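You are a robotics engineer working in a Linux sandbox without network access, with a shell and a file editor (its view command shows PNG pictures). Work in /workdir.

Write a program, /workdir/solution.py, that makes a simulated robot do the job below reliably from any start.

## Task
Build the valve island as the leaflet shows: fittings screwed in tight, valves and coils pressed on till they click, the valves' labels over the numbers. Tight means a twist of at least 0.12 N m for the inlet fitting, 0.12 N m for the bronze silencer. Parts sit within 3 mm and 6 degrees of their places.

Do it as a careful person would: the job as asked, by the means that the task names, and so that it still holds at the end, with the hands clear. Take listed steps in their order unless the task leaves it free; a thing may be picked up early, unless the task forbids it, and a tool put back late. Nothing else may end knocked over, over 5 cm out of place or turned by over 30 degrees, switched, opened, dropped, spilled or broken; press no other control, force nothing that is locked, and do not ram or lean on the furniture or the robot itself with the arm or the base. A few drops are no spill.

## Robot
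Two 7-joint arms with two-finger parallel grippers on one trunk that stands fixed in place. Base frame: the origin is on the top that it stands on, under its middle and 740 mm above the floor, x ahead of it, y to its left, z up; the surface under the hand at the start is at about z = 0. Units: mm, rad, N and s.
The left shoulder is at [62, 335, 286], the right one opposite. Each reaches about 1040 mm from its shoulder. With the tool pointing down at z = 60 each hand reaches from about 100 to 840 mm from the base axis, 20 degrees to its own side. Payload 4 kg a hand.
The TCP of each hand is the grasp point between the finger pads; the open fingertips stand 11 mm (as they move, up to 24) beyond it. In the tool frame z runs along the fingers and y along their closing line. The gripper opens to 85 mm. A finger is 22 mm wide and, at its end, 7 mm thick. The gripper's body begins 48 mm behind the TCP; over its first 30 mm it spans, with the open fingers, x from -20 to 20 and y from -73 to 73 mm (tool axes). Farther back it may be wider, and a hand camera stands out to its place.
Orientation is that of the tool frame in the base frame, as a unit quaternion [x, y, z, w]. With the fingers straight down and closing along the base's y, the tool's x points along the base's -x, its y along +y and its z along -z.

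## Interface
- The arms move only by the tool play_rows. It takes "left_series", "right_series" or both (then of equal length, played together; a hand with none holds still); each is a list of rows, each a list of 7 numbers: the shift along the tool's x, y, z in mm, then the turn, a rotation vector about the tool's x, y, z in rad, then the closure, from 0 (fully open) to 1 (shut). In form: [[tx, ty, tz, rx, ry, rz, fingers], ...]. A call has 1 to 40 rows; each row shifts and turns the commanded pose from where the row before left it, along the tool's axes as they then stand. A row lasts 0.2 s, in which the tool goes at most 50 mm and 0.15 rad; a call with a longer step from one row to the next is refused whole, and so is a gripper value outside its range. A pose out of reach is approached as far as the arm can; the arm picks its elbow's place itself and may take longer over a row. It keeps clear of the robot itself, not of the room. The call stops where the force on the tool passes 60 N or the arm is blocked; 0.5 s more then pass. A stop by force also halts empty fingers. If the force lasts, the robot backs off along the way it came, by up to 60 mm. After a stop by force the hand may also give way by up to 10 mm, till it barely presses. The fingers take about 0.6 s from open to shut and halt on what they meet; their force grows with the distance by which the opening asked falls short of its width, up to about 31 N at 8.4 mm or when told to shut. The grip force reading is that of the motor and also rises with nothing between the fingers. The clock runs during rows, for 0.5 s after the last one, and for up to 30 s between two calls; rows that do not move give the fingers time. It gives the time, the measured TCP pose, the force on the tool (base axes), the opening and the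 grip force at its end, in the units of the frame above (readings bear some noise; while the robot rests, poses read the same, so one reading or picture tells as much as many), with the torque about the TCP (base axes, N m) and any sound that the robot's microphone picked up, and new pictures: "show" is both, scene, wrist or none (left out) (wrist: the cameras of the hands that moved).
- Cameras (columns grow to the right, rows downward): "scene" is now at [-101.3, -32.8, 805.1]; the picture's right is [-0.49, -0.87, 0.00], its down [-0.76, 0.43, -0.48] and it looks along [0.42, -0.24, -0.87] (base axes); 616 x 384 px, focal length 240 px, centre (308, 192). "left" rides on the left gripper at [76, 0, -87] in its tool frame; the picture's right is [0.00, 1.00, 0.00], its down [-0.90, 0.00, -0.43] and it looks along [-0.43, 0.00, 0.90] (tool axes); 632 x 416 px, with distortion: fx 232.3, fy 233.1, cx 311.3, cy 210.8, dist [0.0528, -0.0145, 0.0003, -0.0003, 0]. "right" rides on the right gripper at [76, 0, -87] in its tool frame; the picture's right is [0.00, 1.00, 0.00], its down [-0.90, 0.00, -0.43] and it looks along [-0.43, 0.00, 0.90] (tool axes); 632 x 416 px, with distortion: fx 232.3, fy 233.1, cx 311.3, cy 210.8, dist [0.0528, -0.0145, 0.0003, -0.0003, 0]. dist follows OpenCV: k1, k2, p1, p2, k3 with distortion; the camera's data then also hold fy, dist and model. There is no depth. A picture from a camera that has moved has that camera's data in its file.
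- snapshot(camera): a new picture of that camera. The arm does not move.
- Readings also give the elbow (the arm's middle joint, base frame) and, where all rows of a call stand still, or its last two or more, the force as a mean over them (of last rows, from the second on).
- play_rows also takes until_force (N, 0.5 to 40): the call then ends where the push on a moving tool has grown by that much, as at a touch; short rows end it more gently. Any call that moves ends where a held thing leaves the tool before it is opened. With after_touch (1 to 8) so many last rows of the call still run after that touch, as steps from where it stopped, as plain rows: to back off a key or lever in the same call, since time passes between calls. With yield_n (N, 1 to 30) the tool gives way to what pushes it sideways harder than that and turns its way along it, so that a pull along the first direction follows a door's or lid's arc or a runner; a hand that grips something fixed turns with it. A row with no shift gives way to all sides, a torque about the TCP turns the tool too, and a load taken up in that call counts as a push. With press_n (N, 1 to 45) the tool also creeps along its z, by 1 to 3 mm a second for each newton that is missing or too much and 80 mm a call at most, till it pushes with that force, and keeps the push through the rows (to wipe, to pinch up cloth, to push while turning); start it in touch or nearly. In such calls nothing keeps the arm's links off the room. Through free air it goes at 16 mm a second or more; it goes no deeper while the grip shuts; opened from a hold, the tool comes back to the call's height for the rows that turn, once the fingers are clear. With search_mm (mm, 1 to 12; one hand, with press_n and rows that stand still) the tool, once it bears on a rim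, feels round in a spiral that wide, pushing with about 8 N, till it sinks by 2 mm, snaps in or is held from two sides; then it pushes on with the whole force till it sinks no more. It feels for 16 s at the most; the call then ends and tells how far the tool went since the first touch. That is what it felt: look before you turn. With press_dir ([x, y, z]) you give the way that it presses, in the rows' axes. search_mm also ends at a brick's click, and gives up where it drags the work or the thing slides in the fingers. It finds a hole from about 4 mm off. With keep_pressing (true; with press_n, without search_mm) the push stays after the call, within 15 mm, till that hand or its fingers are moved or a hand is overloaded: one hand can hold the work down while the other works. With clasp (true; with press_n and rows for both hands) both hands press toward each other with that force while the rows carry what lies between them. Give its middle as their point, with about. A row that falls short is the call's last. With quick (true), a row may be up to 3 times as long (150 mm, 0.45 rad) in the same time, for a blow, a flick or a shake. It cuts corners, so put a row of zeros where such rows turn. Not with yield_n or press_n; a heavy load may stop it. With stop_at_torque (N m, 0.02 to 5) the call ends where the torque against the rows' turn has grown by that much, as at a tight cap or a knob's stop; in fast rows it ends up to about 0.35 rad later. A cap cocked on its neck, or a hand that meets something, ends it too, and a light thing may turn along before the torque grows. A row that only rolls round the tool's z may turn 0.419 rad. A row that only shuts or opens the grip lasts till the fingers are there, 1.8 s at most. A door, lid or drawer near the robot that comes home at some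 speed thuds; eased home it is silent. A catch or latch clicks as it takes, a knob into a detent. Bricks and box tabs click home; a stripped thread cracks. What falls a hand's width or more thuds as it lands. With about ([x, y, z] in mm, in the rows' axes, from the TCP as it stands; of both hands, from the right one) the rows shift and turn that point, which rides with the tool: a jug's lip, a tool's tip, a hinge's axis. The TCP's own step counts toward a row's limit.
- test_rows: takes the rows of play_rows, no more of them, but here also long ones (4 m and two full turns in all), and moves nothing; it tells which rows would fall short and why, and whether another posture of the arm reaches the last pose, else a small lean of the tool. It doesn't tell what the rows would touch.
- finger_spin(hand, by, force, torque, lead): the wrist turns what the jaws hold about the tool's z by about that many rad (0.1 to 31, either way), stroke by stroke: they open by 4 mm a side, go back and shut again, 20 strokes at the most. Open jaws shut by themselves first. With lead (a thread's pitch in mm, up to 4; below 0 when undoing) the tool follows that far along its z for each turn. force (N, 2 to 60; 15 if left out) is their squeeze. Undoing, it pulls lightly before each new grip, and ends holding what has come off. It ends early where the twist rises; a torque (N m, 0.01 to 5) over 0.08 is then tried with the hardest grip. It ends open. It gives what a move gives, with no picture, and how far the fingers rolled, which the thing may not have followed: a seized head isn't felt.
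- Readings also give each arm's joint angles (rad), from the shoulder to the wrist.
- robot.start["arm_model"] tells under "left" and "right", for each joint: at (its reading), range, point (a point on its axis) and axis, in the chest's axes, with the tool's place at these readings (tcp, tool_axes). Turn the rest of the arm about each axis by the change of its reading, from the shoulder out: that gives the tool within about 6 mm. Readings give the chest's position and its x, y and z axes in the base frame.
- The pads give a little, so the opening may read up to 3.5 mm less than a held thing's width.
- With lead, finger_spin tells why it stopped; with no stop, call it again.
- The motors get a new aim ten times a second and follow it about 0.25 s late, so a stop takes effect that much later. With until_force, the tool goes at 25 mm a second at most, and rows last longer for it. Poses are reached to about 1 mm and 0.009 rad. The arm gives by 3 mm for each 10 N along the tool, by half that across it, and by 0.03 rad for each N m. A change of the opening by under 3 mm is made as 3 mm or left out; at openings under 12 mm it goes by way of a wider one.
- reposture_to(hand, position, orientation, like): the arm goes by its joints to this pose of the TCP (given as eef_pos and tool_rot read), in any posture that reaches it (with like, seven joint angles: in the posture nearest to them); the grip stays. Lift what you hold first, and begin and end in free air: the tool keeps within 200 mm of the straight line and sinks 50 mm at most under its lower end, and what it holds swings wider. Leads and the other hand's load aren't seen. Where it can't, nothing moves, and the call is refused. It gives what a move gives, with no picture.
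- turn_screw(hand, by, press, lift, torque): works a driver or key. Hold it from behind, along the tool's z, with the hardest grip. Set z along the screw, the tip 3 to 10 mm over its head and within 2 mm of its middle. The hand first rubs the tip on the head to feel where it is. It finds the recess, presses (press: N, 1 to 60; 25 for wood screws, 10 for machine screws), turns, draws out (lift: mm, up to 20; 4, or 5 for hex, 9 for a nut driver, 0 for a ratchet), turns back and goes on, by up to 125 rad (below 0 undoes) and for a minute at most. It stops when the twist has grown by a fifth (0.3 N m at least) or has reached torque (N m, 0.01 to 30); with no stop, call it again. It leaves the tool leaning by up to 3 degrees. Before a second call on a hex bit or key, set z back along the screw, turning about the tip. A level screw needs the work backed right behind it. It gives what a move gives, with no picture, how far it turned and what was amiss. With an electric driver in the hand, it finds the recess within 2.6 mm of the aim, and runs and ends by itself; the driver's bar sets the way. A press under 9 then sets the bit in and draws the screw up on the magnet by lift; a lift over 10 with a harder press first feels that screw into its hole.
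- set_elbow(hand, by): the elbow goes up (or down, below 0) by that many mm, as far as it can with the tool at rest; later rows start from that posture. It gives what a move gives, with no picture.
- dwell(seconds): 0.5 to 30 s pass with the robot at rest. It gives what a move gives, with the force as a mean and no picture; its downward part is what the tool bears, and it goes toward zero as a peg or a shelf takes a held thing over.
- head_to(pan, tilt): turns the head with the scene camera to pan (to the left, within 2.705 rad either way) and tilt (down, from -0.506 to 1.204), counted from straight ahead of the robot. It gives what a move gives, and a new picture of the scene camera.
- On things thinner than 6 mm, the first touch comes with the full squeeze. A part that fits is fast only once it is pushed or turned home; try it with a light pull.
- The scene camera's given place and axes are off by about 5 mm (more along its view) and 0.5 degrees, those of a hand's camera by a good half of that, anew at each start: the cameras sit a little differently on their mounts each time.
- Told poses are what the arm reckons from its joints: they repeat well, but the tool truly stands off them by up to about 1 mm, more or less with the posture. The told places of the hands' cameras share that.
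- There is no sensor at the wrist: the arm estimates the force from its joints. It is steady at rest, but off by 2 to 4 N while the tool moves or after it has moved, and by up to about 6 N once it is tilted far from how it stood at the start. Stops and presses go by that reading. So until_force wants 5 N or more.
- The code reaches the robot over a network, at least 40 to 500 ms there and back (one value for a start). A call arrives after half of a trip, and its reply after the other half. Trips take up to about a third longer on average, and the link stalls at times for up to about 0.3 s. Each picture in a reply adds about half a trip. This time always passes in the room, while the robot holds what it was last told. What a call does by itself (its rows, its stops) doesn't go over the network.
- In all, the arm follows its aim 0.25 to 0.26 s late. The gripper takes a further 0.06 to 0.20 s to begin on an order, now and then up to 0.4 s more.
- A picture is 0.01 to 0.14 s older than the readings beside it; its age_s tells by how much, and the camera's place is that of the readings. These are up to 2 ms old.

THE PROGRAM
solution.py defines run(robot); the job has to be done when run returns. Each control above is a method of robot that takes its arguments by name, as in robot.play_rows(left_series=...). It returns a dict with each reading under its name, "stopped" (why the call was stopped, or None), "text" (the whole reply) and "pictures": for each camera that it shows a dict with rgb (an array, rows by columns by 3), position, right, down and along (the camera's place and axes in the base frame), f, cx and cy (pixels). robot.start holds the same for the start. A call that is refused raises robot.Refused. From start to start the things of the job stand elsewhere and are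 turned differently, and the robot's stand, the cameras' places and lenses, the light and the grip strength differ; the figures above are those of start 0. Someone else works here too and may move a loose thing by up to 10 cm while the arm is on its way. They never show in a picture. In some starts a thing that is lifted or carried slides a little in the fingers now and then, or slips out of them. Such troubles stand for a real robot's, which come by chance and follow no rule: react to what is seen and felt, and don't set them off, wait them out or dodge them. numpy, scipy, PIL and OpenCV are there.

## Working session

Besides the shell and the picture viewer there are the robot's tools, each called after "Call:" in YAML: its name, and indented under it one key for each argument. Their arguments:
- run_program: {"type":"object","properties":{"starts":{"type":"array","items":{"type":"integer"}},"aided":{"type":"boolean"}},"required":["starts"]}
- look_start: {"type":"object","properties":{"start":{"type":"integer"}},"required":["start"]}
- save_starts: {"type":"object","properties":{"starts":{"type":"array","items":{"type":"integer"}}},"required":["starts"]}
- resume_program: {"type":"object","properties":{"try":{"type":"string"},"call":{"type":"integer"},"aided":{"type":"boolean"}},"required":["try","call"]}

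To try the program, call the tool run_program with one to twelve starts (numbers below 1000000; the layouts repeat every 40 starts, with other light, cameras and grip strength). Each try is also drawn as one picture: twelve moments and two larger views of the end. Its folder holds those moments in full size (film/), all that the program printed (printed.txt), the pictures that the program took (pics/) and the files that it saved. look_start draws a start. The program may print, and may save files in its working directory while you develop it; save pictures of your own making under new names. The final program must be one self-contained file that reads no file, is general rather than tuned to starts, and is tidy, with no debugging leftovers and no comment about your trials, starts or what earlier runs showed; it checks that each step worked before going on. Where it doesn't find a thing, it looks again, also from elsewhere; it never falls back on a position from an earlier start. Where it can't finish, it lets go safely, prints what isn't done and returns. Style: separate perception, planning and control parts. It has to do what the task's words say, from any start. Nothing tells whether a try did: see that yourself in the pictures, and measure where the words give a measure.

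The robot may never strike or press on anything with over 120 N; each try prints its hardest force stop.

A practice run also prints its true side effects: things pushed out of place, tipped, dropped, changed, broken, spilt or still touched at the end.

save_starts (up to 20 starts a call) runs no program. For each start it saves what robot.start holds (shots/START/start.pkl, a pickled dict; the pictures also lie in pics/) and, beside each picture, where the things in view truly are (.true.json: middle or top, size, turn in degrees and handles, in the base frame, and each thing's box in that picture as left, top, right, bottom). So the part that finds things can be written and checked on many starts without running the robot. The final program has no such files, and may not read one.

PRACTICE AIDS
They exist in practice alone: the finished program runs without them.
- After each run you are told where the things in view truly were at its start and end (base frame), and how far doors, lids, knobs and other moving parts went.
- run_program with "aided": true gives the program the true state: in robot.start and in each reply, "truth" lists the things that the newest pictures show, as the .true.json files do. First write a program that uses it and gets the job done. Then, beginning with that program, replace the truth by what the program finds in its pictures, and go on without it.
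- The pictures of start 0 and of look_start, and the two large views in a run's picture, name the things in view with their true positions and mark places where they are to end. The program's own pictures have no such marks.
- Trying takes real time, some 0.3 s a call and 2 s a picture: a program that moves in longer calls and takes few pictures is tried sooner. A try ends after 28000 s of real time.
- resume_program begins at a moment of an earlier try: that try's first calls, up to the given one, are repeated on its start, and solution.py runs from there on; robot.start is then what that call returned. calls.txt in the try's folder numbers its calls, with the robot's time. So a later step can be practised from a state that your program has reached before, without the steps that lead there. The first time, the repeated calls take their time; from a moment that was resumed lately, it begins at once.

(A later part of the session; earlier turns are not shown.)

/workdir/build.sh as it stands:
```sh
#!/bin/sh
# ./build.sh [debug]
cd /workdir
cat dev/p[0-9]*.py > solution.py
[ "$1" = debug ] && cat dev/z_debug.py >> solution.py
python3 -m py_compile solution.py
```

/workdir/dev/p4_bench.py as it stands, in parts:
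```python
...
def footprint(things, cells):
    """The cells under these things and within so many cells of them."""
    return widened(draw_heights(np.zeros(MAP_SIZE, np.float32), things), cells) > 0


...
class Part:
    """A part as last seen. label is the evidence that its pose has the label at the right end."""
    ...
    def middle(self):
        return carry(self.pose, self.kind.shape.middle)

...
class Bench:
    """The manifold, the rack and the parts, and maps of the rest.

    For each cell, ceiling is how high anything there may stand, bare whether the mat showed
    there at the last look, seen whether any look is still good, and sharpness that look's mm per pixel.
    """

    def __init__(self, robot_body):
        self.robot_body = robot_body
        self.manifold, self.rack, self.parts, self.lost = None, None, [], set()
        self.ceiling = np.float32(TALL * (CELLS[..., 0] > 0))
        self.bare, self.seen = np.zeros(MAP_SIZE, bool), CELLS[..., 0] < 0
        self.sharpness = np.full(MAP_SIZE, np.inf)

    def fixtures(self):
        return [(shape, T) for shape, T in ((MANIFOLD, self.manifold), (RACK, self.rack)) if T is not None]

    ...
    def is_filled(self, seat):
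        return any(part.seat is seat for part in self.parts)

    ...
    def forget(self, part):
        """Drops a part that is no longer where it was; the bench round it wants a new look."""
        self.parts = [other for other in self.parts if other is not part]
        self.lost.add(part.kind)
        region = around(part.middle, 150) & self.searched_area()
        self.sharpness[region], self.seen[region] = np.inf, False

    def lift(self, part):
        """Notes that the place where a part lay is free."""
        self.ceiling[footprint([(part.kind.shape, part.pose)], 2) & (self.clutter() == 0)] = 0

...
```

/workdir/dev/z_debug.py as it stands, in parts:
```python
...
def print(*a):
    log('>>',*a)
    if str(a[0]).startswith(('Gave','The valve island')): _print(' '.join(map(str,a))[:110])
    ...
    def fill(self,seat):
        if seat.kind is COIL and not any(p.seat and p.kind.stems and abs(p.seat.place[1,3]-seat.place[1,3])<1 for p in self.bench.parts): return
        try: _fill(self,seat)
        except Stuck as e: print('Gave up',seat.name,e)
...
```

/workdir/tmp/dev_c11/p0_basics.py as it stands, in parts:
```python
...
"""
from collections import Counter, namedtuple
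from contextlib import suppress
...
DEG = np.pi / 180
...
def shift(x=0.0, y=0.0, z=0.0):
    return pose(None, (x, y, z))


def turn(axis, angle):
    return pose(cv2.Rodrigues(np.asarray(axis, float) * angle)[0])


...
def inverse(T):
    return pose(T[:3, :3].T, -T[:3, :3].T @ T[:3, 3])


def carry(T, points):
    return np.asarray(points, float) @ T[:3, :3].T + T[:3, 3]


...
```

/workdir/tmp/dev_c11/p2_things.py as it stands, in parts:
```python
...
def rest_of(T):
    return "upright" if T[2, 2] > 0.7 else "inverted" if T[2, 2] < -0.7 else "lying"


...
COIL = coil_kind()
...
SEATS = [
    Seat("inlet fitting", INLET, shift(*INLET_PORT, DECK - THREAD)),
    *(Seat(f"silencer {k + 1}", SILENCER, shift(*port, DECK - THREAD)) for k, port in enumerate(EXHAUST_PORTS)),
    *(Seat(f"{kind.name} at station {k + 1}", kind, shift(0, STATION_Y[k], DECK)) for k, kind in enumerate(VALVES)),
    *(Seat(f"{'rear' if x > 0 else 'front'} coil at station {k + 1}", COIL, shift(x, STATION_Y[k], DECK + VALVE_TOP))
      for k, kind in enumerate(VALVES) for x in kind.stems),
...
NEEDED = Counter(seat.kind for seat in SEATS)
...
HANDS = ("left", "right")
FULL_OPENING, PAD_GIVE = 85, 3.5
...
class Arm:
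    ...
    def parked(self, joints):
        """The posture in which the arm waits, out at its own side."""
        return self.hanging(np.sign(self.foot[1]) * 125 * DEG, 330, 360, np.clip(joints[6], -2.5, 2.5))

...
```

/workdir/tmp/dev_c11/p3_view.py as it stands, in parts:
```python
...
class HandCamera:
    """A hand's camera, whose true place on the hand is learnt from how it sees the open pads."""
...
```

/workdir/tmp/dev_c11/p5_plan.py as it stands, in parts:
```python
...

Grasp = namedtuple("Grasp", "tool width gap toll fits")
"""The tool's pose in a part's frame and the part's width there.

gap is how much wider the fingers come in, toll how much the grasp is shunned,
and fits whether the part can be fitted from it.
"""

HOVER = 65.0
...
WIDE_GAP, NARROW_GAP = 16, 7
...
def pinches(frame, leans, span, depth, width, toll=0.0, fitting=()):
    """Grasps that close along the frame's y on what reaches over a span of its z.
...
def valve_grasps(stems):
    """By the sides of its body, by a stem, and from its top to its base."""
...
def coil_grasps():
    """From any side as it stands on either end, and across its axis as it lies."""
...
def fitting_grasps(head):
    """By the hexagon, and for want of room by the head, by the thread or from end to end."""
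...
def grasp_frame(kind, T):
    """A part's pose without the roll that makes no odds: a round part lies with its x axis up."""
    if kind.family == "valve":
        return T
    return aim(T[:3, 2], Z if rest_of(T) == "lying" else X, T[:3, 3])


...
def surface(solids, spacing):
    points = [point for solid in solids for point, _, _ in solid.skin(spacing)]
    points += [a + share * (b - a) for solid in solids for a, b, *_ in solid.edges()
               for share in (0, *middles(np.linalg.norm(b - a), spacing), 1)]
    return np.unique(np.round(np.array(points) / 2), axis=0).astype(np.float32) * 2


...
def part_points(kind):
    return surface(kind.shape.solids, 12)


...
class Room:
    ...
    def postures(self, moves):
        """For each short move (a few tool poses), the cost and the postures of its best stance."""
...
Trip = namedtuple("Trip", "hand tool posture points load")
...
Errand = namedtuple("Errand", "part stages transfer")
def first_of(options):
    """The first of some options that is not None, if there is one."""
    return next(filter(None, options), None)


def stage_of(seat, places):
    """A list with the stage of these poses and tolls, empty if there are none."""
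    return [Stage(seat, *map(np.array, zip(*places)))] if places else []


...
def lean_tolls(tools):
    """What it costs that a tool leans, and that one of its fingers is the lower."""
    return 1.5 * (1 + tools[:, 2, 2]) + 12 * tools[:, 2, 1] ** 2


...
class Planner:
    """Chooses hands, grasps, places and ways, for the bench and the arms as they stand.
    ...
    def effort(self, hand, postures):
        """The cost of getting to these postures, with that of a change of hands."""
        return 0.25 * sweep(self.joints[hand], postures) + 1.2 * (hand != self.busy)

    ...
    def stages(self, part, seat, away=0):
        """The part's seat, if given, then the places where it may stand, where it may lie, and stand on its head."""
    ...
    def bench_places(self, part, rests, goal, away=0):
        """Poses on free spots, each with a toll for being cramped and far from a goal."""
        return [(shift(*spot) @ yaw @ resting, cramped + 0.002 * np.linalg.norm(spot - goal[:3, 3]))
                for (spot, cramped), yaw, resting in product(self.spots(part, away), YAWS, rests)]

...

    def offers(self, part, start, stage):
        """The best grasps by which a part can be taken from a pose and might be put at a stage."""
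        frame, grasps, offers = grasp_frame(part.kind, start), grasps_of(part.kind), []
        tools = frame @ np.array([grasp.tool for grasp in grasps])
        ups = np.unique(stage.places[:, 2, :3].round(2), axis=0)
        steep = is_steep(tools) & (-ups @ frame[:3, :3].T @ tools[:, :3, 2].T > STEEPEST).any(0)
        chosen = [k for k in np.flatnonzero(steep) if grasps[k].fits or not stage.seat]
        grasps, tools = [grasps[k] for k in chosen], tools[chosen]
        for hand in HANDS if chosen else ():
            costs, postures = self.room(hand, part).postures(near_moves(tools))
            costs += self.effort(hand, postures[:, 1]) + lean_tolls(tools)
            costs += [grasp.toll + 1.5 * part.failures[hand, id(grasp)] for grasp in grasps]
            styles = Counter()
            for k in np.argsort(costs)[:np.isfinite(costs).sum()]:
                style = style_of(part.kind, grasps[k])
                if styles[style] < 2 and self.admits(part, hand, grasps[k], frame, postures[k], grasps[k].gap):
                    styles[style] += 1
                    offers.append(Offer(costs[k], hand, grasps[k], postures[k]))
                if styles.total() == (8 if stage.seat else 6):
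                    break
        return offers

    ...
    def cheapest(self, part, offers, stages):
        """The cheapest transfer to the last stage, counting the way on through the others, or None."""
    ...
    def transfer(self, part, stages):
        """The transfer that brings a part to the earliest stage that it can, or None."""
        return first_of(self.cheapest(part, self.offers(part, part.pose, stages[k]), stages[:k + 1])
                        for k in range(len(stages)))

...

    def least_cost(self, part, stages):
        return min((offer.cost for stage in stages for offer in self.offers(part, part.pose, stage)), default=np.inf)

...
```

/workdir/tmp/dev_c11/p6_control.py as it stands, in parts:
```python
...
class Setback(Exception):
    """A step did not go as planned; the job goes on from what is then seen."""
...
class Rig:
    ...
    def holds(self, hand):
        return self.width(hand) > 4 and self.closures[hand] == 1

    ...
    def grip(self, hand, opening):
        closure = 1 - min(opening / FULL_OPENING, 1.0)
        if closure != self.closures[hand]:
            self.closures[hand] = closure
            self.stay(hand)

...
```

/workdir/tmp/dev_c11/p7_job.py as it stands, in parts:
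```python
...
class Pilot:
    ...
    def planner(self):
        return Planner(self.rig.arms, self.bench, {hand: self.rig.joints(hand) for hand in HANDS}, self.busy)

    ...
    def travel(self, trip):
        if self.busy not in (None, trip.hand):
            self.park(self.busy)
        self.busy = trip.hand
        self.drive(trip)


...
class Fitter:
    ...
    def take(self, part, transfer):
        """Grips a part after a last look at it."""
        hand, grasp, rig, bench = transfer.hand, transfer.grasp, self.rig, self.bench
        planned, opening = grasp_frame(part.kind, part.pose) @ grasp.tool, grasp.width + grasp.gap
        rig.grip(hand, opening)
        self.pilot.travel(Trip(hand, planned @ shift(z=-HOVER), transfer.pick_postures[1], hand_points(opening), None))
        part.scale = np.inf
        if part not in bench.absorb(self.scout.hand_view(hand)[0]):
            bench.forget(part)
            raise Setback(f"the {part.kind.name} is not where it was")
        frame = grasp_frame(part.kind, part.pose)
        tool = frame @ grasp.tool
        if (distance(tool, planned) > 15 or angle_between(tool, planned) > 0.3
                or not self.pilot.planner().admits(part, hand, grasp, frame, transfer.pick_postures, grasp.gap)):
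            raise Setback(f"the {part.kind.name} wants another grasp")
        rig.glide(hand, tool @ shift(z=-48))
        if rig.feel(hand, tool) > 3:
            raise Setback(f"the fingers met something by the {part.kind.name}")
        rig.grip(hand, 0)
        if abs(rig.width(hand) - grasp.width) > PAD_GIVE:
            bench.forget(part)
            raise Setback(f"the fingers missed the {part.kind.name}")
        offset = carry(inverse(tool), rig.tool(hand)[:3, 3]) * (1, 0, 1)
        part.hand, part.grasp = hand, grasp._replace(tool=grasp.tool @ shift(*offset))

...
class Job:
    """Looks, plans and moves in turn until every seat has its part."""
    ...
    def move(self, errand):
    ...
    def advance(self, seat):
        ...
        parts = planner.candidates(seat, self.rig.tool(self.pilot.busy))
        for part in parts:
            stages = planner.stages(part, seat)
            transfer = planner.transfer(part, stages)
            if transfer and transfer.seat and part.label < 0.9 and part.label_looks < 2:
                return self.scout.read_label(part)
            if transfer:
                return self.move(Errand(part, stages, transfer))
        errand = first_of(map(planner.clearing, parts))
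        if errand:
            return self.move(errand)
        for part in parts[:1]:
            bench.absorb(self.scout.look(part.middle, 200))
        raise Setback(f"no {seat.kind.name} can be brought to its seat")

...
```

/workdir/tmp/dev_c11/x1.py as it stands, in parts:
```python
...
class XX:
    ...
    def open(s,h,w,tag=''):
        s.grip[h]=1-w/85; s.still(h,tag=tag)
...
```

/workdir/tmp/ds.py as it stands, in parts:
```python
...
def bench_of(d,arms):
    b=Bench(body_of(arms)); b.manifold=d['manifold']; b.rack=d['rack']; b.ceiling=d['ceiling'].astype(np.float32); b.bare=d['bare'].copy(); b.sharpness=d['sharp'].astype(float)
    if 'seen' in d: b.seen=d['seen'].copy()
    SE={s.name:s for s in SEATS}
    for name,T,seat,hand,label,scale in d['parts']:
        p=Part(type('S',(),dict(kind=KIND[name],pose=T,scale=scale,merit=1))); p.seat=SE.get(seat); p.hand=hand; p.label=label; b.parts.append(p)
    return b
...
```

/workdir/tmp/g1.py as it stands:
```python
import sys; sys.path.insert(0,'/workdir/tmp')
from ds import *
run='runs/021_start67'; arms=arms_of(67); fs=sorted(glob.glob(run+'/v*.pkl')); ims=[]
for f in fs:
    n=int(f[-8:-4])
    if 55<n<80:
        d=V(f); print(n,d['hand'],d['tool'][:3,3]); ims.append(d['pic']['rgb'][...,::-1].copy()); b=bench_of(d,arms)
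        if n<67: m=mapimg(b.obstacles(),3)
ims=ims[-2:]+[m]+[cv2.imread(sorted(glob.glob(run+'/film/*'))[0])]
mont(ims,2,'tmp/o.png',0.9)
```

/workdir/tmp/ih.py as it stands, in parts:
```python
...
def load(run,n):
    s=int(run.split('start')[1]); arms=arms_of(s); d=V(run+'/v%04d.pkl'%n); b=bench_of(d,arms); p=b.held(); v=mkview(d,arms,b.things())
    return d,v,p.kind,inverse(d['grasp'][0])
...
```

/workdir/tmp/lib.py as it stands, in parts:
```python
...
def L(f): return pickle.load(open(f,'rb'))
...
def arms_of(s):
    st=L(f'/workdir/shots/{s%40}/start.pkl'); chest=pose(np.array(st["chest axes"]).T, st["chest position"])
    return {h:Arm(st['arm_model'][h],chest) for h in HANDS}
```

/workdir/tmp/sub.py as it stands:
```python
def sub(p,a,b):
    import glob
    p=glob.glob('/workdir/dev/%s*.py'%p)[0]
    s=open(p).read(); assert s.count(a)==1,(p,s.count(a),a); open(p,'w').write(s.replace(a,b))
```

View /workdir/tmp/o.png

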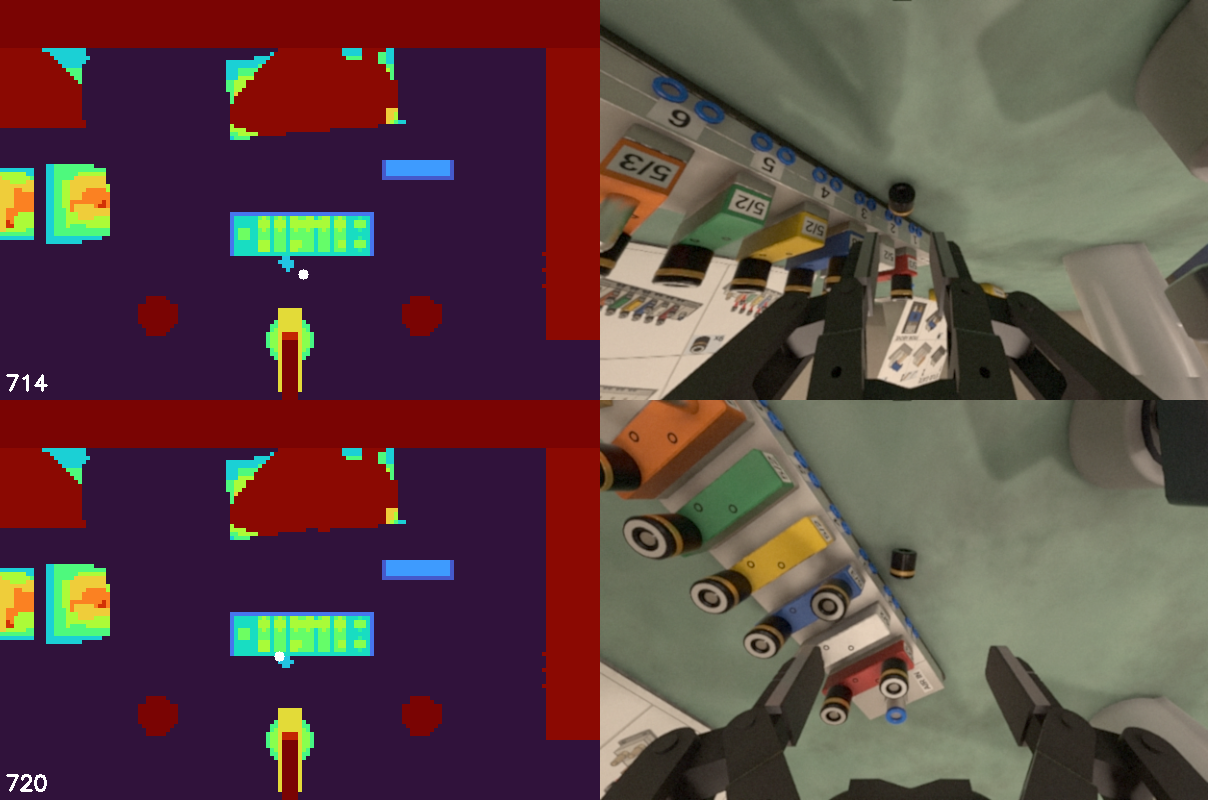

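```bash
cd /workdir && cat dev/p2*.py | sed -n 1,175p; cat tmp/c11.py
```

```text
# --- The work -------------------------------------------------------------------------
# The manifold's frame: origin on the bench under its middle, x away from the numbers,
# y towards the inlet. A part's frame: origin under its foot, z up as it is fitted; a
# valve's label is at its -x end.

DECK = 30.0
PIN_X, PIN_HEIGHT = (-20.0, 8.0), 6.5
STATION_Y = [38.0 * (2.5 - k) for k in range(6)]
INLET_PORT, EXHAUST_PORTS = (0.0, 143.0), [(25.0, -143.0), (-25.0, -143.0)]
RACK_TOP, RACK_HOLES = 12.0, [(0.0, y) for y in (-55.0, 0.0, 55.0)]
VALVE_TOP, STEM_TOP, STEM_X = 26.0, 47.0, 26.0
COIL_HEIGHT = 22.0
THREAD = 8.0

# The leaflet: the valves from station 1 to 6, each with its number of stems.
VALVE_ROW = [("red", 2), ("white", 1), ("blue", 2), ("yellow", 1), ("green", 1), ("orange", 2)]

MANIFOLD = Shape(
    [centred_box(90, 326, (0, DECK), "pale", lines="top"), centred_box(96, 356, (0, 6), lines="none")]
    + [rod((4.0, 3.3), (DECK, DECK + PIN_HEIGHT - 0.3), None, at, lines="outline")
       for at in product(PIN_X, STATION_Y)],
    rings=[circle(6.7, DECK - 0.9, at) for at in [INLET_PORT] + EXHAUST_PORTS], spacing=4, grain=12)
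RACK = Shape(
    [centred_box(36, 156, (0, RACK_TOP), "slate", lines="top"), centred_box(40, 176, (0, 3), lines="none")],
    rings=[circle(6.8, RACK_TOP, at) for at in RACK_HOLES], spacing=3, grain=8)
VALVE_BODY = Shape([centred_box(82, 20, (0, VALVE_TOP))], spacing=1000)


class Kind:
    """A sort of part.

    rests lists its poses on the bench, and guises those of them that look different;
    mark is the solid whose paint tells it best.
    """

    def __init__(self, name, family, shape, mark, rests, paints, stems=()):
        self.name, self.family, self.shape, self.mark = name, family, shape, mark
        self.rests, self.paints, self.stems = rests, paints, stems
        self.guises = rests[:2] if len(stems) == 2 else rests
        self.mark_middle = (mark.low.mean(0) + mark.high.mean(0)) / 2

    def turned_guises(self, step):
        """Each guise at every bearing that looks different, so many degrees apart, with the guise's number."""
        for number, resting in enumerate(self.guises):
            is_round = self.family != "valve" and rest_of(resting) != "lying"
            for yaw in [0] if is_round else np.arange(0, 360, step) * DEG:
                yield number, yaw, turn(Z, yaw) @ resting


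def rest_of(T):
    return "upright" if T[2, 2] > 0.7 else "inverted" if T[2, 2] < -0.7 else "lying"


def in_rack(T):
    return rest_of(T) == "upright" and 1 < T[2, 3] < RACK_TOP


def valve_kind(colour, count):
    """Either end may have the label, so they have no paint; the stems mirror the body."""
    paint, stems = "pale" if colour == "white" else colour, (STEM_X, -STEM_X)[:count]
    solids = [centred_box(82, 20, (0, 8), "pale"), centred_box(82, 20, (8, VALVE_TOP), paint)]
    solids += [centred_box(83, 17, (10, 24), lines="none")]
    solids += [rod(4.4, (VALVE_TOP, STEM_TOP - 1), f"pale {paint}", (x, 0), lines="outline") for x in stems]
    lying = [shift(z=10) @ turn(X, side * 90 * DEG) @ shift(z=-17) for side in (1, -1)]
    return Kind(colour + " valve", "valve", Shape(solids), solids[1], [np.eye(4)] + lying, (paint,), stems)


def fitting_kind(name, nut_paint, head, droop, paints):
    solids = [rod(6, (0, THREAD), "bronze", lines="outline"), hexagon(20, (THREAD, 20), nut_paint)] + head
    lying = shift(z=11.5) @ turn(Y, 90 * DEG + droop) @ shift(z=-20)
    on_head = shift(z=head[-1].high[0, 2]) @ turn(X, np.pi)
    return Kind(name, "fitting", Shape(solids, spacing=2, grain=3.5), head[-1], [np.eye(4), lying, on_head], paints)


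def coil_kind():
    ring = [(point, Z, "pale mat") for point in circle(7.4, COIL_HEIGHT, corners=12)]
    bore = [(point, Z, "dark") for point in circle(2.5, COIL_HEIGHT, corners=5)]
    solids = [rod(10.7, (0, COIL_HEIGHT), "dark slate", top_paint="", lines="outline"),
              rod(11.05, (13.5, 18.5), "bronze pale", top_paint="", lines="none")]
    shape = Shape(solids, [circle(9.45, COIL_HEIGHT), circle(5.45, COIL_HEIGHT)], ring + bore, 2, 4.4)
    lying = shift(z=10.7) @ turn(Y, 90 * DEG) @ shift(z=-COIL_HEIGHT / 2)
    on_head = shift(z=COIL_HEIGHT) @ turn(X, np.pi)
    return Kind("coil", "coil", shape, solids[0], [np.eye(4), lying, on_head], ("dark", "pale bronze"))


VALVES = [valve_kind(colour, count) for colour, count in VALVE_ROW]
INLET = fitting_kind("inlet fitting", "pale slate", [rod(9.5, (20, 32), "pale"), rod(9.7, (32, 36), "blue")],
                     0.0, ("pale", "blue"))
SILENCER = fitting_kind("silencer", "bronze", [rod((8.7, 7.7), (20, 43.5), "bronze")], 7 * DEG, ("bronze",))
COIL = coil_kind()

Seat = namedtuple("Seat", "name kind place")
"""Where a part belongs, in the manifold's frame."""

# The seats in the order of the leaflet's steps.
SEATS = [
    Seat("inlet fitting", INLET, shift(*INLET_PORT, DECK - THREAD)),
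    *(Seat(f"silencer {k + 1}", SILENCER, shift(*port, DECK - THREAD)) for k, port in enumerate(EXHAUST_PORTS)),
    *(Seat(f"{kind.name} at station {k + 1}", kind, shift(0, STATION_Y[k], DECK)) for k, kind in enumerate(VALVES)),
    *(Seat(f"{'rear' if x > 0 else 'front'} coil at station {k + 1}", COIL, shift(x, STATION_Y[k], DECK + VALVE_TOP))
      for k, kind in enumerate(VALVES) for x in kind.stems),
]
NEEDED = Counter(seat.kind for seat in SEATS)


# --- The robot ------------------------------------------------------------------------

HANDS = ("left", "right")
FULL_OPENING, PAD_GIVE = 85, 3.5
HAND_CAMERA = aim((-0.430, 0, 0.903), Y, (76.35, 0, -86.8))
PALM = [box((-20, 20), (-45, 45), (-95, -47)), rod(41, (-170, -88)),
        box((-57, -30), (-20, 20), (-118, -73))]
CAMERA_BODY = [box((67, 104), (-14, 14), (-112, -73)), box((35, 91), (-47, 47), (-162, -132))]
MAST_RINGS = np.linspace(rectangle((-40, 15), (-17, 17), 110), rectangle((-150, -65), (-17, 17), 650), 5)
MAST = Shape([rod(53, (0, 48)), rod(47, (48, 66)), box((-125, 75), (-29, 29), (86, 110)),
              *map(Solid, MAST_RINGS, MAST_RINGS[1:])], spacing=1000)
COLUMN = Shape([rod(48, (0, 335))], spacing=1000)


def finger_reach(width):
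    """How far the fingertips stand beyond the TCP at this opening."""
    return np.sqrt(57.5 ** 2 - (width / 2 - 5.5) ** 2) - 33.0


def fingers(width, pieces):
    """Boxes for both fingers; a piece is its half width, its span outward and its span up."""
    tip = finger_reach(width)
    return [box((-half, half), side * (width / 2 + np.array(out)), (tip - up[1], tip - up[0]))
            for side in (1, -1) for half, out, up in pieces]


@lru_cache(maxsize=None)
def finger_outline(width):
    """The fingers and the palm without the linkage, which hides little of a held part."""
    pieces = [(11, (0, 7), (0, 37.5)), (7, (7, 13), (7, 26)), (14, (4, 22), (26, 44))]
    return Shape(fingers(width, pieces) + PALM, spacing=1000)


@lru_cache(maxsize=None)
def hand_solids(width):
    solids, tip, gap = list(finger_outline(width).solids), finger_reach(width), width / 2
    for side in (1, -1):
        knuckle = side * np.array([15, 62 + gap / 7])
        solids += [box((-19, 19), (side * max(gap - 14, 3), side * (gap + 16)), (-92, tip - 40)),
                   box((-13, 13), knuckle, (-96, tip - 82)),
                   Solid(rectangle((-13, 13), knuckle, tip - 82),
                         rectangle((-13, 13), (side * (gap + 8), side * (gap + 32)), tip - 44))]
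    return solids


@lru_cache(maxsize=None)
def hand_outline(width):
    """The hand as it blocks its own camera."""
    return Shape(hand_solids(width), spacing=1000)


def pads(width):
    """The finger pads as the hand's camera sees them."""
    solids = []
    for pad in fingers(width, [(10.8, (0.1, 6.8), (4.0, 38.0))]):
        tip = pad.high * (0.7, 1, 1) + (0, 0, 3.0)
        solids += [pad, Solid(pad.high, tip, lines="outline")]
    return Shape(solids, spacing=2)


def ball_angles(turns, sign):
    """The angles about z, y and z that make up these rotations; the middle one has that sign."""
    return np.column_stack([np.arctan2(sign * turns[:, 1, 2], sign * turns[:, 0, 2]),
                            sign * np.arccos(np.clip(turns[:, 2, 2], -1, 1)),
                            np.arctan2(sign * turns[:, 2, 1], -sign * turns[:, 2, 0])])


class Arm:
    """The kinematics of one arm, for many postures at once."""

import sys; sys.path.insert(0,'/workdir/tmp')
from c2 import *
B={}
for f in sorted(glob.glob('runs/0*/bench.pkl')):
    r=f.split('/')[1]
    if int(r[:3])>=21: s=int(r.split('start')[1]); B[s%40]=(s,L(f))
if len(sys.argv)>1: B={k:v for k,v in B.items() if str(k) in sys.argv[1:]}
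from multiprocessing import Pool
cv2.setNumThreads(1); Pool(2).map(one,[B[k] for k in sorted(B)],1)
```

```bash
cd /workdir && export OMP_NUM_THREADS=1; cat > tmp/n1.py <<'E'
import sys; sys.path.insert(0,'/workdir/tmp')
from ds import *
RUNS=[f.split('/')[1] for f in sorted(glob.glob('runs/037*/bench.pkl'))]
def case(seed):
    rng=np.random.default_rng(seed); r=RUNS[seed%len(RUNS)]; s=int(r.split('start')[1]); arms=arms_of(s); b=bench_of(L(f'runs/{r}/bench.pkl'),arms)
    for p in b.parts: b.lift(p)
    b.bare|=footprint([(p.kind.shape,p.pose) for p in b.parts],3)&~footprint(b.fixtures(),0); b.parts=[]
    k=int(rng.integers(len(SEATS))); seat=SEATS[k]; kind=seat.kind
    def mk(kind,T): return Part(type('S',(),dict(kind=kind,pose=T,scale=1,merit=1)))
    for q in SEATS[:k]:
        p=mk(q.kind,b.manifold@q.place); p.seat=q; b.parts.append(p)
    ri=rng.choice(3,p=[.2,.4,.4] if kind.family=='valve' else [.1,.8,.1]); yaw=rng.uniform(0,2*np.pi)
    if rng.random()<.25: yaw=rng.integers(4)*np.pi/2+rng.normal()*.05
    T=turn(Z,yaw)@kind.rests[ri]; T=shift(*-carry(T,kind.shape.middle)[:2],0)@T
    pts=carry(T,part_points(kind)); side=rng.choice(6,p=[.35,.35,.075,.075,.075,.075]); gap=rng.uniform(0,12)*(rng.random()<.7)
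    base,hx,hy=(b.manifold,48,178) if side<4 else (b.rack,20,88)
    if side in(0,4): T=shift(-hx-gap-pts[:,0].max(),rng.uniform(-hy,hy),0)@T
    elif side in(1,5): T=shift(hx+gap-pts[:,0].min(),rng.uniform(-hy,hy),0)@T
    elif side==2: T=shift(rng.uniform(-hx,hx),hy+gap-pts[:,1].min(),0)@T
    else: T=shift(rng.uniform(-hx,hx),-hy-gap-pts[:,1].max(),0)@T
    part=mk(kind,base@T); b.parts.append(part)
    P=Planner(arms,b,{h:a.parked(np.zeros(7)) for h,a in arms.items()},'right')
    return r,b,P,part,seat,(side,gap,yaw/DEG)
def one(seed):
    r,b,P,part,seat,info=case(seed); t0=time.time()
    t=P.transfer(part,P.stages(part,seat)); res='ok' if t else 'NONE'
    if not t and hasattr(P,'rescue'):
        e=P.rescue(part); t=e and e.transfer; res='snatch' if e else res
    return seed,r[9:],part.kind.family,rest_of(part.pose),res,t and (t.grasp.width,t.grasp.gap),np.round(info).tolist(),part.middle[:2].round().tolist(),round(time.time()-t0,1)
if __name__=='__main__':
    from multiprocessing import Pool
    cv2.setNumThreads(1); R=Pool(2).map(one,range(int(sys.argv[1]),int(sys.argv[2])),1)
    for x in R:
        if x[4]!='ok': print(*x)
    print(sorted(Counter(x[2:5] for x in R).items()))
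E
time python3 tmp/n1.py 0 150
```

```text
3 104 coil lying NONE None [0.0, 5.0, 288.0] [200.0, -51.0] 0.4
4 106 coil lying NONE None [1.0, 10.0, 265.0] [335.0, 252.0] 0.3
10 98 coil lying NONE None [0.0, 0.0, 269.0] [205.0, 41.0] 0.2
16 106 coil lying NONE None [1.0, 0.0, 34.0] [328.0, 245.0] 0.3
18 82 coil lying NONE None [1.0, 8.0, 96.0] [333.0, -40.0] 0.3
22 98 coil lying NONE None [1.0, 0.0, 32.0] [327.0, 188.0] 0.2
28 106 coil lying NONE None [0.0, 0.0, 271.0] [205.0, 131.0] 0.3
32 89 coil lying NONE None [1.0, 0.0, 136.0] [328.0, -67.0] 0.3
45 97 coil lying NONE None [1.0, 0.0, 275.0] [326.0, 102.0] 0.3
53 204 coil lying NONE None [0.0, 0.0, 119.0] [153.0, 238.0] 0.2
58 98 coil lying NONE None [0.0, 4.0, 88.0] [201.0, 77.0] 0.2
59 99 coil lying NONE None [0.0, 2.0, 42.0] [201.0, 337.0] 0.3
64 106 coil lying NONE None [4.0, 0.0, 24.0] [464.0, -191.0] 0.2
71 99 coil lying NONE None [0.0, 1.0, 274.0] [204.0, 63.0] 0.3
73 102 coil lying NONE None [0.0, 0.0, 97.0] [156.0, -146.0] 0.3
82 98 coil lying NONE None [1.0, 11.0, 78.0] [337.0, -1.0] 0.3
86 103 coil lying NONE None [1.0, 0.0, 222.0] [326.0, -110.0] 0.2
87 104 coil lying NONE None [1.0, 2.0, 62.0] [330.0, 71.0] 0.2
88 106 coil lying NONE None [1.0, 1.0, 248.0] [328.0, 53.0] 0.2
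93 97 coil lying NONE None [1.0, 0.0, 165.0] [327.0, 47.0] 0.3
100 106 coil lying NONE None [1.0, 0.0, 267.0] [325.0, 186.0] 0.3
103 88 coil lying NONE None [4.0, 1.0, 66.0] [396.0, -190.0] 0.3
109 102 coil lying NONE None [1.0, 2.0, 270.0] [277.0, -28.0] 0.3
110 103 coil lying NONE None [0.0, 11.0, 257.0] [193.0, 94.0] 0.3
115 88 coil lying NONE None [0.0, 1.0, 196.0] [203.0, 39.0] 0.3
118 98 valve lying NONE None [0.0, 0.0, 271.0] [194.0, 45.0] 0.2
119 99 valve lying NONE None [0.0, 7.0, 270.0] [187.0, 190.0] 0.2
122 103 coil lying NONE None [1.0, 9.0, 267.0] [334.0, 166.0] 0.3
127 88 coil lying NONE None [0.0, 0.0, 108.0] [205.0, 183.0] 0.3
128 89 coil lying NONE None [0.0, 0.0, 156.0] [202.0, -6.0] 0.3
133 102 coil lying NONE None [1.0, 0.0, 130.0] [278.0, 104.0] 0.3
134 103 coil lying NONE None [0.0, 0.0, 196.0] [203.0, 78.0] 0.3
145 102 coil lying NONE None [1.0, 0.0, 180.0] [274.0, -113.0] 0.2
[(('coil', 'inverted', 'ok'), 8), (('coil', 'lying', 'NONE'), 31), (('coil', 'lying', 'ok'), 34), (('coil', 'upright', 'ok'), 10), (('fitting', 'lying', 'ok'), 25), (('fitting', 'upright', 'ok'), 2), (('valve', 'lying', 'NONE'), 2), (('valve', 'lying', 'ok'), 31), (('valve', 'upright', 'ok'), 7)]
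real	1m29.252s
user	2m51.574s
sys	0m1.526s
```

```bash
cd /workdir && export OMP_NUM_THREADS=1; python3 - <<'E'
import sys
sys.path.insert(0,'tmp')
from sub import sub
sub('p5','''Grasp = namedtuple("Grasp", "tool width gap toll fits")
"""The tool's pose in a part's frame and the part's width there.

gap is how much wider the fingers come in, toll how much the grasp is shunned,
and fits whether the part can be fitted from it.
"""
''','''Grasp = namedtuple("Grasp", "tool width gap toll fits may_turn", defaults=[False])
"""The tool's pose in a part's frame and the part's width there.

gap is how much wider the fingers come in, toll how much the grasp is shunned, fits whether
the part can be fitted from it, and may_turn whether it may turn as the fingers shut.
"""
''')
sub('p5','''@lru_cache(maxsize=None)
def grasps_of(kind):
    """The plain grasps, and for cramped places the same narrower, shallower or to one side."""
    plain = {"valve": lambda: valve_grasps(kind.stems), "coil": coil_grasps,
             "fitting": lambda: fitting_grasps(kind.shape.solids[-1])}[kind.family]()
    shifts = [(0, 0), (0, 5)] if kind.family == "valve" else [(0, 0), (6, 0), (-6, 0), (0, 5)]
    return plain + [Grasp(grasp.tool @ shift(aside, 0, -back), grasp.width, NARROW_GAP,
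                          grasp.toll + 2 + (abs(aside) + back) / 6, False)
                    for grasp, (aside, back) in product(plain, shifts)]
''','''def with_cramped(plain, asides=(6, -6)):
    """Some grasps, and for cramped places the same narrower, shallower or to one side."""
    shifts = [(0, 0), *((aside, 0) for aside in asides), (0, 5)]
    return plain + [grasp._replace(tool=grasp.tool @ shift(aside, 0, -back), gap=NARROW_GAP, fits=False,
                                   toll=grasp.toll + 2 + (abs(aside) + back) / 6)
                    for grasp, (aside, back) in product(plain, shifts)]


@lru_cache(maxsize=None)
def grasps_of(kind):
    if kind.family == "valve":
        return with_cramped(valve_grasps(kind.stems), asides=())
    return with_cramped(coil_grasps() if kind is COIL else fitting_grasps(kind.shape.solids[-1]))


def snatches(kind, T):
    """Grasps across the middle of a part from every side, however it lies."""
    grasps = []
    for yaw in range(0, 180, 15):
        level = inverse(grasp_frame(kind, T)) @ shift(*carry(T, kind.shape.middle)) @ turn(Z, yaw * DEG)
        points = carry(inverse(grasp_frame(kind, T) @ level) @ T, surface(kind.shape.solids, 3))
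        across = points[np.abs(points[:, 0]) < 13, 1]
        width, centred = round(np.ptp(across)), level @ shift(y=(across.min() + across.max()) / 2)
        if width < FULL_OPENING:
            grasps += pinches(centred, (0, 15, -15, 30, -30, 45, -45), (-6, None), 11, width, width / 10)
    return with_cramped([grasp._replace(may_turn=True) for grasp in grasps])
''')
sub('p5','''    def offers(self, part, start, stage):
        """The best grasps by which a part can be taken from a pose and might be put at a stage."""
        frame, grasps, offers = grasp_frame(part.kind, start), grasps_of(part.kind), []
''','''    def mishap_tolls(self, hand, tools):
        """What it costs that a hand has just failed to take a part from about these poses."""
        count = np.zeros(len(tools))
        for tool in self.bench.mishaps[hand]:
            count += (np.linalg.norm(tools[:, :3, 3] - tool[:3, 3], axis=1) < 25) & (tools[:, :3, 2] @ tool[:3, 2] > 0.9)
        return np.where(count < 3, 0.5 * count, np.inf)

    def offers(self, part, start, stage, grasps=None):
        """The best grasps by which a part can be taken from a pose and might be put at a stage."""
        frame, grasps, offers = grasp_frame(part.kind, start), grasps or grasps_of(part.kind), []
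''')
sub('p5','''            costs += self.effort(hand, postures[:, 1]) + lean_tolls(tools)
''','''            costs += self.effort(hand, postures[:, 1]) + lean_tolls(tools) + self.mishap_tolls(hand, tools)
''')
sub('p5','''    def least_cost(self''','''    def rescue(self, part):
        """The errand of snatching a hemmed-in part and putting it down in the open as it lies, or None."""
        lowest = carry(part.pose, part_points(part.kind))[:, 2].min()
        lying = shift(*-part.middle[:2], -lowest) @ grasp_frame(part.kind, part.pose)
        for stage in stage_of(None, self.bench_places(part, [lying], part.pose)):
            transfer = self.cheapest(part, self.offers(part, part.pose, stage, snatches(part.kind, part.pose)), [stage])
            return transfer and Errand(part, [stage], transfer)
        return None

    def least_cost(self''')
sub('p4','''    there at the last look, seen whether any look is still good, and sharpness that look's mm per pixel.
    """
''','''    there at the last look, seen whether any look is still good, and sharpness that look's mm per pixel.
    mishaps lists for each hand the poses in which it has tried in vain to take a part since one was last taken.
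    """
''')
sub('p4','''        self.manifold, self.rack, self.parts, self.lost = None, None, [], set()
''','''        self.manifold, self.rack, self.parts, self.lost = None, None, [], set()
        self.mishaps = defaultdict(list)
''')
sub('p0','Counter, namedtuple','Counter, defaultdict, namedtuple')
sub('p7','''        rig.grip(hand, opening)
        self.pilot.travel(Trip(hand, planned''','''        bench.mishaps[hand].append(planned)
        rig.grip(hand, opening)
        self.pilot.travel(Trip(hand, planned''')
sub('p7','''        if abs(rig.width(hand) - grasp.width) > PAD_GIVE:
            bench.forget(part)
            raise Setback(f"the fingers missed the {part.kind.name}")
''','''        if not (rig.holds(hand) if grasp.may_turn else abs(rig.width(hand) - grasp.width) <= PAD_GIVE):
            bench.forget(part)
            raise Setback(f"the fingers missed the {part.kind.name}")
        bench.mishaps.clear()
''')
sub('p7','''        errand = first_of(map(planner.clearing, parts))
        if errand:
            return self.move(errand)
''','''        errand = first_of(map(planner.clearing, parts)) or first_of(map(planner.rescue, parts))
        if errand:
            return self.move(errand)
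        bench.mishaps.clear()
''')
E
awk 'length>120{print FILENAME": "FNR}' dev/p*.py; sed -i "s/        if x\[4\]!='ok': print(\*x)/        if x[4]!='ok': print(*x)/" tmp/n1.py; time python3 tmp/n1.py 0 150
```

```text
dev/p5_plan.py: 442
3 104 coil lying snatch (27, 16) [0.0, 5.0, 288.0] [200.0, -51.0] 0.9
4 106 coil lying snatch (24, 16) [1.0, 10.0, 265.0] [335.0, 252.0] 0.9
10 98 coil lying snatch (22, 16) [0.0, 0.0, 269.0] [205.0, 41.0] 1.4
16 106 coil lying snatch (29, 7) [1.0, 0.0, 34.0] [328.0, 245.0] 1.0
18 82 coil lying snatch (24, 16) [1.0, 8.0, 96.0] [333.0, -40.0] 0.8
22 98 coil lying snatch (29, 16) [1.0, 0.0, 32.0] [327.0, 188.0] 1.0
28 106 coil lying snatch (22, 7) [0.0, 0.0, 271.0] [205.0, 131.0] 0.9
32 89 coil lying snatch (30, 16) [1.0, 0.0, 136.0] [328.0, -67.0] 1.0
45 97 coil lying snatch (24, 7) [1.0, 0.0, 275.0] [326.0, 102.0] 0.8
53 204 coil lying snatch (29, 7) [0.0, 0.0, 119.0] [153.0, 238.0] 0.8
58 98 coil lying snatch (23, 16) [0.0, 4.0, 88.0] [201.0, 77.0] 0.8
59 99 coil lying snatch (30, 16) [0.0, 2.0, 42.0] [201.0, 337.0] 0.7
64 106 coil lying snatch (27, 16) [4.0, 0.0, 24.0] [464.0, -191.0] 0.7
71 99 coil lying snatch (23, 7) [0.0, 1.0, 274.0] [204.0, 63.0] 0.9
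73 102 coil lying snatch (24, 7) [0.0, 0.0, 97.0] [156.0, -146.0] 1.0
82 98 coil lying snatch (23, 16) [1.0, 11.0, 78.0] [337.0, -1.0] 0.8
86 103 coil lying snatch (30, 16) [1.0, 0.0, 222.0] [326.0, -110.0] 0.8
87 104 coil lying snatch (29, 16) [1.0, 2.0, 62.0] [330.0, 71.0] 0.7
88 106 coil lying snatch (24, 7) [1.0, 1.0, 248.0] [328.0, 53.0] 0.9
93 97 coil lying snatch (25, 16) [1.0, 0.0, 165.0] [327.0, 47.0] 0.9
100 106 coil lying snatch (23, 7) [1.0, 0.0, 267.0] [325.0, 186.0] 1.0
103 88 coil lying snatch (28, 16) [4.0, 1.0, 66.0] [396.0, -190.0] 0.7
109 102 coil lying snatch (22, 16) [1.0, 2.0, 270.0] [277.0, -28.0] 0.8
110 103 coil lying snatch (22, 16) [0.0, 11.0, 257.0] [193.0, 94.0] 0.7
115 88 coil lying snatch (25, 16) [0.0, 1.0, 196.0] [203.0, 39.0] 0.9
118 98 valve lying snatch (33, 7) [0.0, 0.0, 271.0] [194.0, 45.0] 1.3
119 99 valve lying snatch (33, 7) [0.0, 7.0, 270.0] [187.0, 190.0] 1.5
122 103 coil lying snatch (23, 16) [1.0, 9.0, 267.0] [334.0, 166.0] 0.7
127 88 coil lying snatch (27, 16) [0.0, 0.0, 108.0] [205.0, 183.0] 0.8
128 89 coil lying snatch (27, 16) [0.0, 0.0, 156.0] [202.0, -6.0] 0.9
133 102 coil lying snatch (30, 16) [1.0, 0.0, 130.0] [278.0, 104.0] 0.8
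134 103 coil lying snatch (25, 16) [0.0, 0.0, 196.0] [203.0, 78.0] 1.1
145 102 coil lying snatch (20, 16) [1.0, 0.0, 180.0] [274.0, -113.0] 0.9
[(('coil', 'inverted', 'ok'), 8), (('coil', 'lying', 'ok'), 34), (('coil', 'lying', 'snatch'), 31), (('coil', 'upright', 'ok'), 10), (('fitting', 'lying', 'ok'), 25), (('fitting', 'upright', 'ok'), 2), (('valve', 'lying', 'ok'), 31), (('valve', 'lying', 'snatch'), 2), (('valve', 'upright', 'ok'), 7)]
real	1m51.262s
user	3m34.034s
sys	0m1.459s
```

```bash
cd /workdir && python3 - <<'E'
import sys
sys.path.insert(0,'tmp')
from sub import sub
sub('p5','''            count += (np.linalg.norm(tools[:, :3, 3] - tool[:3, 3], axis=1) < 25) & (tools[:, :3, 2] @ tool[:3, 2] > 0.9)
''','''            is_near = np.linalg.norm(tools[:, :3, 3] - tool[:3, 3], axis=1) < 25
            count += is_near & (tools[:, :3, 2] @ tool[:3, 2] > 0.9)
''')
E
ls -lt dev tmp/*.py | head -40; grep -l "resume\|RESUME" tmp/*.py dev/*.py; head -30 dev/g1.py; sed -n '1,3p;735,750p' runs/037_start82/calls.txt | cut -c1-150; sed -n '/class HandCamera/,$p' dev/p3*.py
```

```text
-rw-r--r-- 1 agent agent  2272 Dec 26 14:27 tmp/n1.py
-rw-r--r-- 1 agent agent  2208 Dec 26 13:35 tmp/m3b.py
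-rw-r--r-- 1 agent agent  2208 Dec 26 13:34 tmp/m3.py
-rw-r--r-- 1 agent agent  1278 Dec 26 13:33 tmp/ed10.py
-rw-r--r-- 1 agent agent  1072 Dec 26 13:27 tmp/ed9.py
-rw-r--r-- 1 agent agent   575 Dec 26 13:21 tmp/ed8.py
-rw-r--r-- 1 agent agent  2470 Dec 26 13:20 tmp/ed7.py
-rw-r--r-- 1 agent agent   519 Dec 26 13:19 tmp/m2.py
-rw-r--r-- 1 agent agent   817 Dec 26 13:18 tmp/m1.py
-rw-r--r-- 1 agent agent  1267 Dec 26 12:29 tmp/k11.py
-rw-r--r-- 1 agent agent  1032 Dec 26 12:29 tmp/ed4.py
-rw-r--r-- 1 agent agent   672 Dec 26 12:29 tmp/k9.py
-rw-r--r-- 1 agent agent   741 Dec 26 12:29 tmp/ed3.py
-rw-r--r-- 1 agent agent   508 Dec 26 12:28 tmp/k10.py
-rw-r--r-- 1 agent agent  4468 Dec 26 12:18 tmp/ed2.py
-rw-r--r-- 1 agent agent   710 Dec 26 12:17 tmp/k8.py
-rw-r--r-- 1 agent agent  2553 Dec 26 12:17 tmp/ed1.py
-rw-r--r-- 1 agent agent  2060 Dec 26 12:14 tmp/k7.py
-rw-r--r-- 1 agent agent   574 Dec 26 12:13 tmp/k6.py
-rw-r--r-- 1 agent agent   424 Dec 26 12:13 tmp/k5.py
-rw-r--r-- 1 agent agent   985 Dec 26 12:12 tmp/k4.py
-rw-r--r-- 1 agent agent   684 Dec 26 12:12 tmp/k3.py
-rw-r--r-- 1 agent agent   648 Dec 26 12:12 tmp/k2.py
-rw-r--r-- 1 agent agent   605 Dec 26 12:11 tmp/k1.py
-rw-r--r-- 1 agent agent   336 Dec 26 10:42 tmp/sil.py
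-rw-r--r-- 1 agent agent   382 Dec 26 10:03 tmp/c11.py
-rw-r--r-- 1 agent agent   973 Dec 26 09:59 tmp/d6.py
-rw-r--r-- 1 agent agent  1999 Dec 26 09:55 tmp/d7.py
-rw-r--r-- 1 agent agent   757 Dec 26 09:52 tmp/d5.py
-rw-r--r-- 1 agent agent   884 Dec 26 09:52 tmp/d4.py
-rw-r--r-- 1 agent agent   557 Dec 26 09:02 tmp/d3.py
-rw-r--r-- 1 agent agent   553 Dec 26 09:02 tmp/d2.py
-rw-r--r-- 1 agent agent   730 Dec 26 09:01 tmp/d1.py
-rw-r--r-- 1 agent agent   676 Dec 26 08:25 tmp/ed6.py
-rw-r--r-- 1 agent agent  1081 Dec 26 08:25 tmp/c10.py
-rw-r--r-- 1 agent agent  1108 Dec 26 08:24 tmp/c9.py
-rw-r--r-- 1 agent agent  2930 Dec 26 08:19 tmp/c2.py
-rw-r--r-- 1 agent agent 10026 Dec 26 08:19 tmp/ed5.py
-rw-r--r-- 1 agent agent   453 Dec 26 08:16 tmp/g1.py
-rw-r--r-- 1 agent agent  1253 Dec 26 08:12 tmp/r1.py


def run(robot):
    job = Job(robot)
    Bench.absorb = lambda self, view: self.carve(view) or []
    job.find_manifold()
    M = job.bench.manifold
    known = {}
    def note():
        for t in job.rig.state.get('truth') or []:
            known[(t['name'], tuple(np.round(np.array(t['centre'][:2]) / 8)))] = t
    def look(target, far, hand):
        Planner.effort = lambda self, h, postures: 0.25 * np.abs(postures - self.joints[h]).max(-1) + 9 * (h != hand)
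        try:
            job.bench.absorb(job.look(np.array(target, float), far)); note()
        except Setback as s:
            log('fail', s)
    note()
    for t in robot.start['truth']: known[(t['name'], tuple(np.round(np.array(t['centre'][:2]) / 8)))] = t
    for xy in [(-100, -40), (130, -40), (150, -330), (-80, -330)]:
        look(carry(M, (*xy, 10)), 300, 'right')
    things = list(known.values())
    pick = [t for t in things if 'silencer' in t['name'] or 'inlet' in t['name']] + [t for t in things if 'coil' in t['name']][:2]
    for t in sorted(pick, key=lambda t: t['centre'][1])[:5]:
        look(t['centre'], 185, 'right')
    for xy in [(0, 0), (-100, 280), (130, 280)]:
        look(carry(M, (*xy, 10)), 300, 'left')
    for t in sorted([t for t in known.values() if 'valve' in t['name']], key=lambda t: t['centre'][1])[:6]:
        look(t['centre'], 185, 'left')
    pickle.dump(list(known.values()), open('truth.pkl', 'wb'))
1 6.4 s reposture_to
2 10.6 s reposture_to
3 11.7 s play_rows
735 1736.0 s snapshot
736 1739.1 s play_rows
737 1740.2 s play_rows
738 1742.6 s reposture_to
739 1743.7 s play_rows
740 1743.9 s snapshot
741 1745.8 s play_rows
742 1746.0 s snapshot
743 1746.7 s snapshot
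744 1750.7 s reposture_to
745 1752.2 s play_rows
746 1752.4 s snapshot
747 1753.2 s snapshot
748 1754.2 s snapshot
749 1757.8 s play_rows
750 1759.1 s play_rows
class HandCamera:
    """A hand's camera, whose true place on the hand is learnt from how it sees the open pads."""

    def __init__(self):
        self.place, self.pad_views, self.mat = HAND_CAMERA, [], None

    def learn(self, picture, width):
        if width < FULL_OPENING - 2 or len(self.pad_views) >= 4:
            return
        view, shape, told = View(picture, np.eye(4)), pads(width), inverse(HAND_CAMERA)
        self.pad_views.append((view, shape, np.eye(4)))

        def fitted(start):
            return refine(self.pad_views, lambda values: twist(values) @ start,
                          (3, 3, 3, 0.002, 0.002, 0.002), (2.5, 2, 1.5, 1.2))

        def support(T):
            return sum(edge_support(view, shape, T) for view, shape, _ in self.pad_views)

        trials = np.array([shift(*offset) @ told for offset in lattice((7, 0.7), (7, 0.7), (14, 2))])
        starts = likeliest(view, shape, told, trials, 4) + [inverse(pose(HAND_CAMERA[:3, :3], self.place[:3, 3]))]
        self.place = inverse(max(map(fitted, starts), key=support))


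def told_camera(picture):
    return aim(picture["along"], picture["right"], picture["position"])
```

```bash
cd /workdir && cat >> dev/z_debug.py <<'E'
_RES='/workdir/tmp/resume_%d.txt'%_START
if os.path.exists(_RES):
    _d=pickle.load(open(open(_RES).read().strip(),'rb')); _st=pickle.load(open('/workdir/shots/%d/start.pkl'%(_START%40),'rb')); _init=Job.__init__
    def _jinit(self,robot):
        robot.start={**_st,**{k:v for k,v in robot.start.items() if k!='pictures'}}
        _learn=HandCamera.learn; HandCamera.learn=lambda *a:None; _init(self,robot); HandCamera.learn=_learn
        b,d=self.bench,_d; KIND={k.name:k for k in NEEDED}; SE={s.name:s for s in SEATS}
        b.manifold=d['manifold']; b.rack=d['rack']; b.ceiling=d['ceiling'].astype(np.float32); b.bare=d['bare']; b.sharpness=d['sharp'].astype(float); b.seen=d['seen']
        for name,T,seat,hand,label,scale in d['parts']:
            p=Part(type('S',(),dict(kind=KIND[name],pose=T,scale=scale,merit=1))); p.seat=SE.get(seat); p.label=label; p.is_vetted=True; b.parts.append(p)
        for f in sorted(os.listdir(os.path.dirname(open(_RES).read().strip()))):
            if f[0]=='v':
                e=pickle.load(open(os.path.dirname(open(_RES).read().strip())+'/'+f,'rb')); c=self.scout.cameras[e['hand']]; c.place=inverse(e['tool'])@e['camera']; c.pad_views=[0]*4; c.mat=e['mat']
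        self.pilot.busy=d['hand']
        for h in HANDS: self.rig.closures[h]=1-self.rig.width(h)/FULL_OPENING
    Job.__init__=_jinit
    def _build(self):
        for seat in [s for s in SEATS if not self.bench.is_filled(s)][:int(os.environ.get('N',1))]: self.fill(seat)
    Job.build=_build
E
grep -n -B3 "rear coil at station 6 is fitted" runs/037_start82/log.txt | cut -c1-150; awk '$2>1715 && $2<1730' runs/037_start82/calls.txt;  grep -n -B3 "blue valve at station 3 is fitted" runs/037_start106/log.txt | cut -c1-150;  awk '$2>1278 && $2<1286' runs/037_start106/calls.txt
```

```text
824-  702 1675 play r [ 294.2 -120.9   88.1] w 29.6 F [-2.4, -2.0, 1.0]
825-  703 1676 play r [ 301.8 -105.7  151. ] w 29.6 F [-1.1, -1.1, 0.3]
826-  704 view r [349.1 -23.6 218.4] cpu 163
827:>> The rear coil at station 6 is fitted.
722 1716.7 s snapshot
723 1719.8 s play_rows
724 1721.1 s play_rows
725 1723.6 s reposture_to
726 1724.7 s play_rows
727 1724.9 s snapshot
728 1726.8 s play_rows
729 1727.0 s snapshot
730 1727.7 s snapshot
473-  406 1278 play r [270.  139.   67.9] w 27.4 F [-1.3, -1.3, -0.6]
474-  407 1280 play r [288.4 138.9 129.4] w 27.4 F [-2.1, -1.2, -1.2]
475-  408 view r [385.4 137.8 193.6] cpu 117
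476:>> The blue valve at station 3 is fitted.
406 1278.5 s play_rows
407 1280.0 s play_rows
408 1280.4 s snapshot
409 1281.3 s snapshot
410 1284.1 s play_rows
```

```bash
cd /workdir && awk '$2>1674 && $2<1680' runs/037_start82/calls.txt; echo /workdir/runs/037_start82/v0704.pkl > tmp/resume_82.txt; echo /workdir/runs/037_start106/v0408.pkl > tmp/resume_106.txt; ./build.sh debug
```

```text
702 1674.9 s play_rows
703 1676.2 s play_rows
704 1676.4 s snapshot
705 1677.0 s snapshot
```

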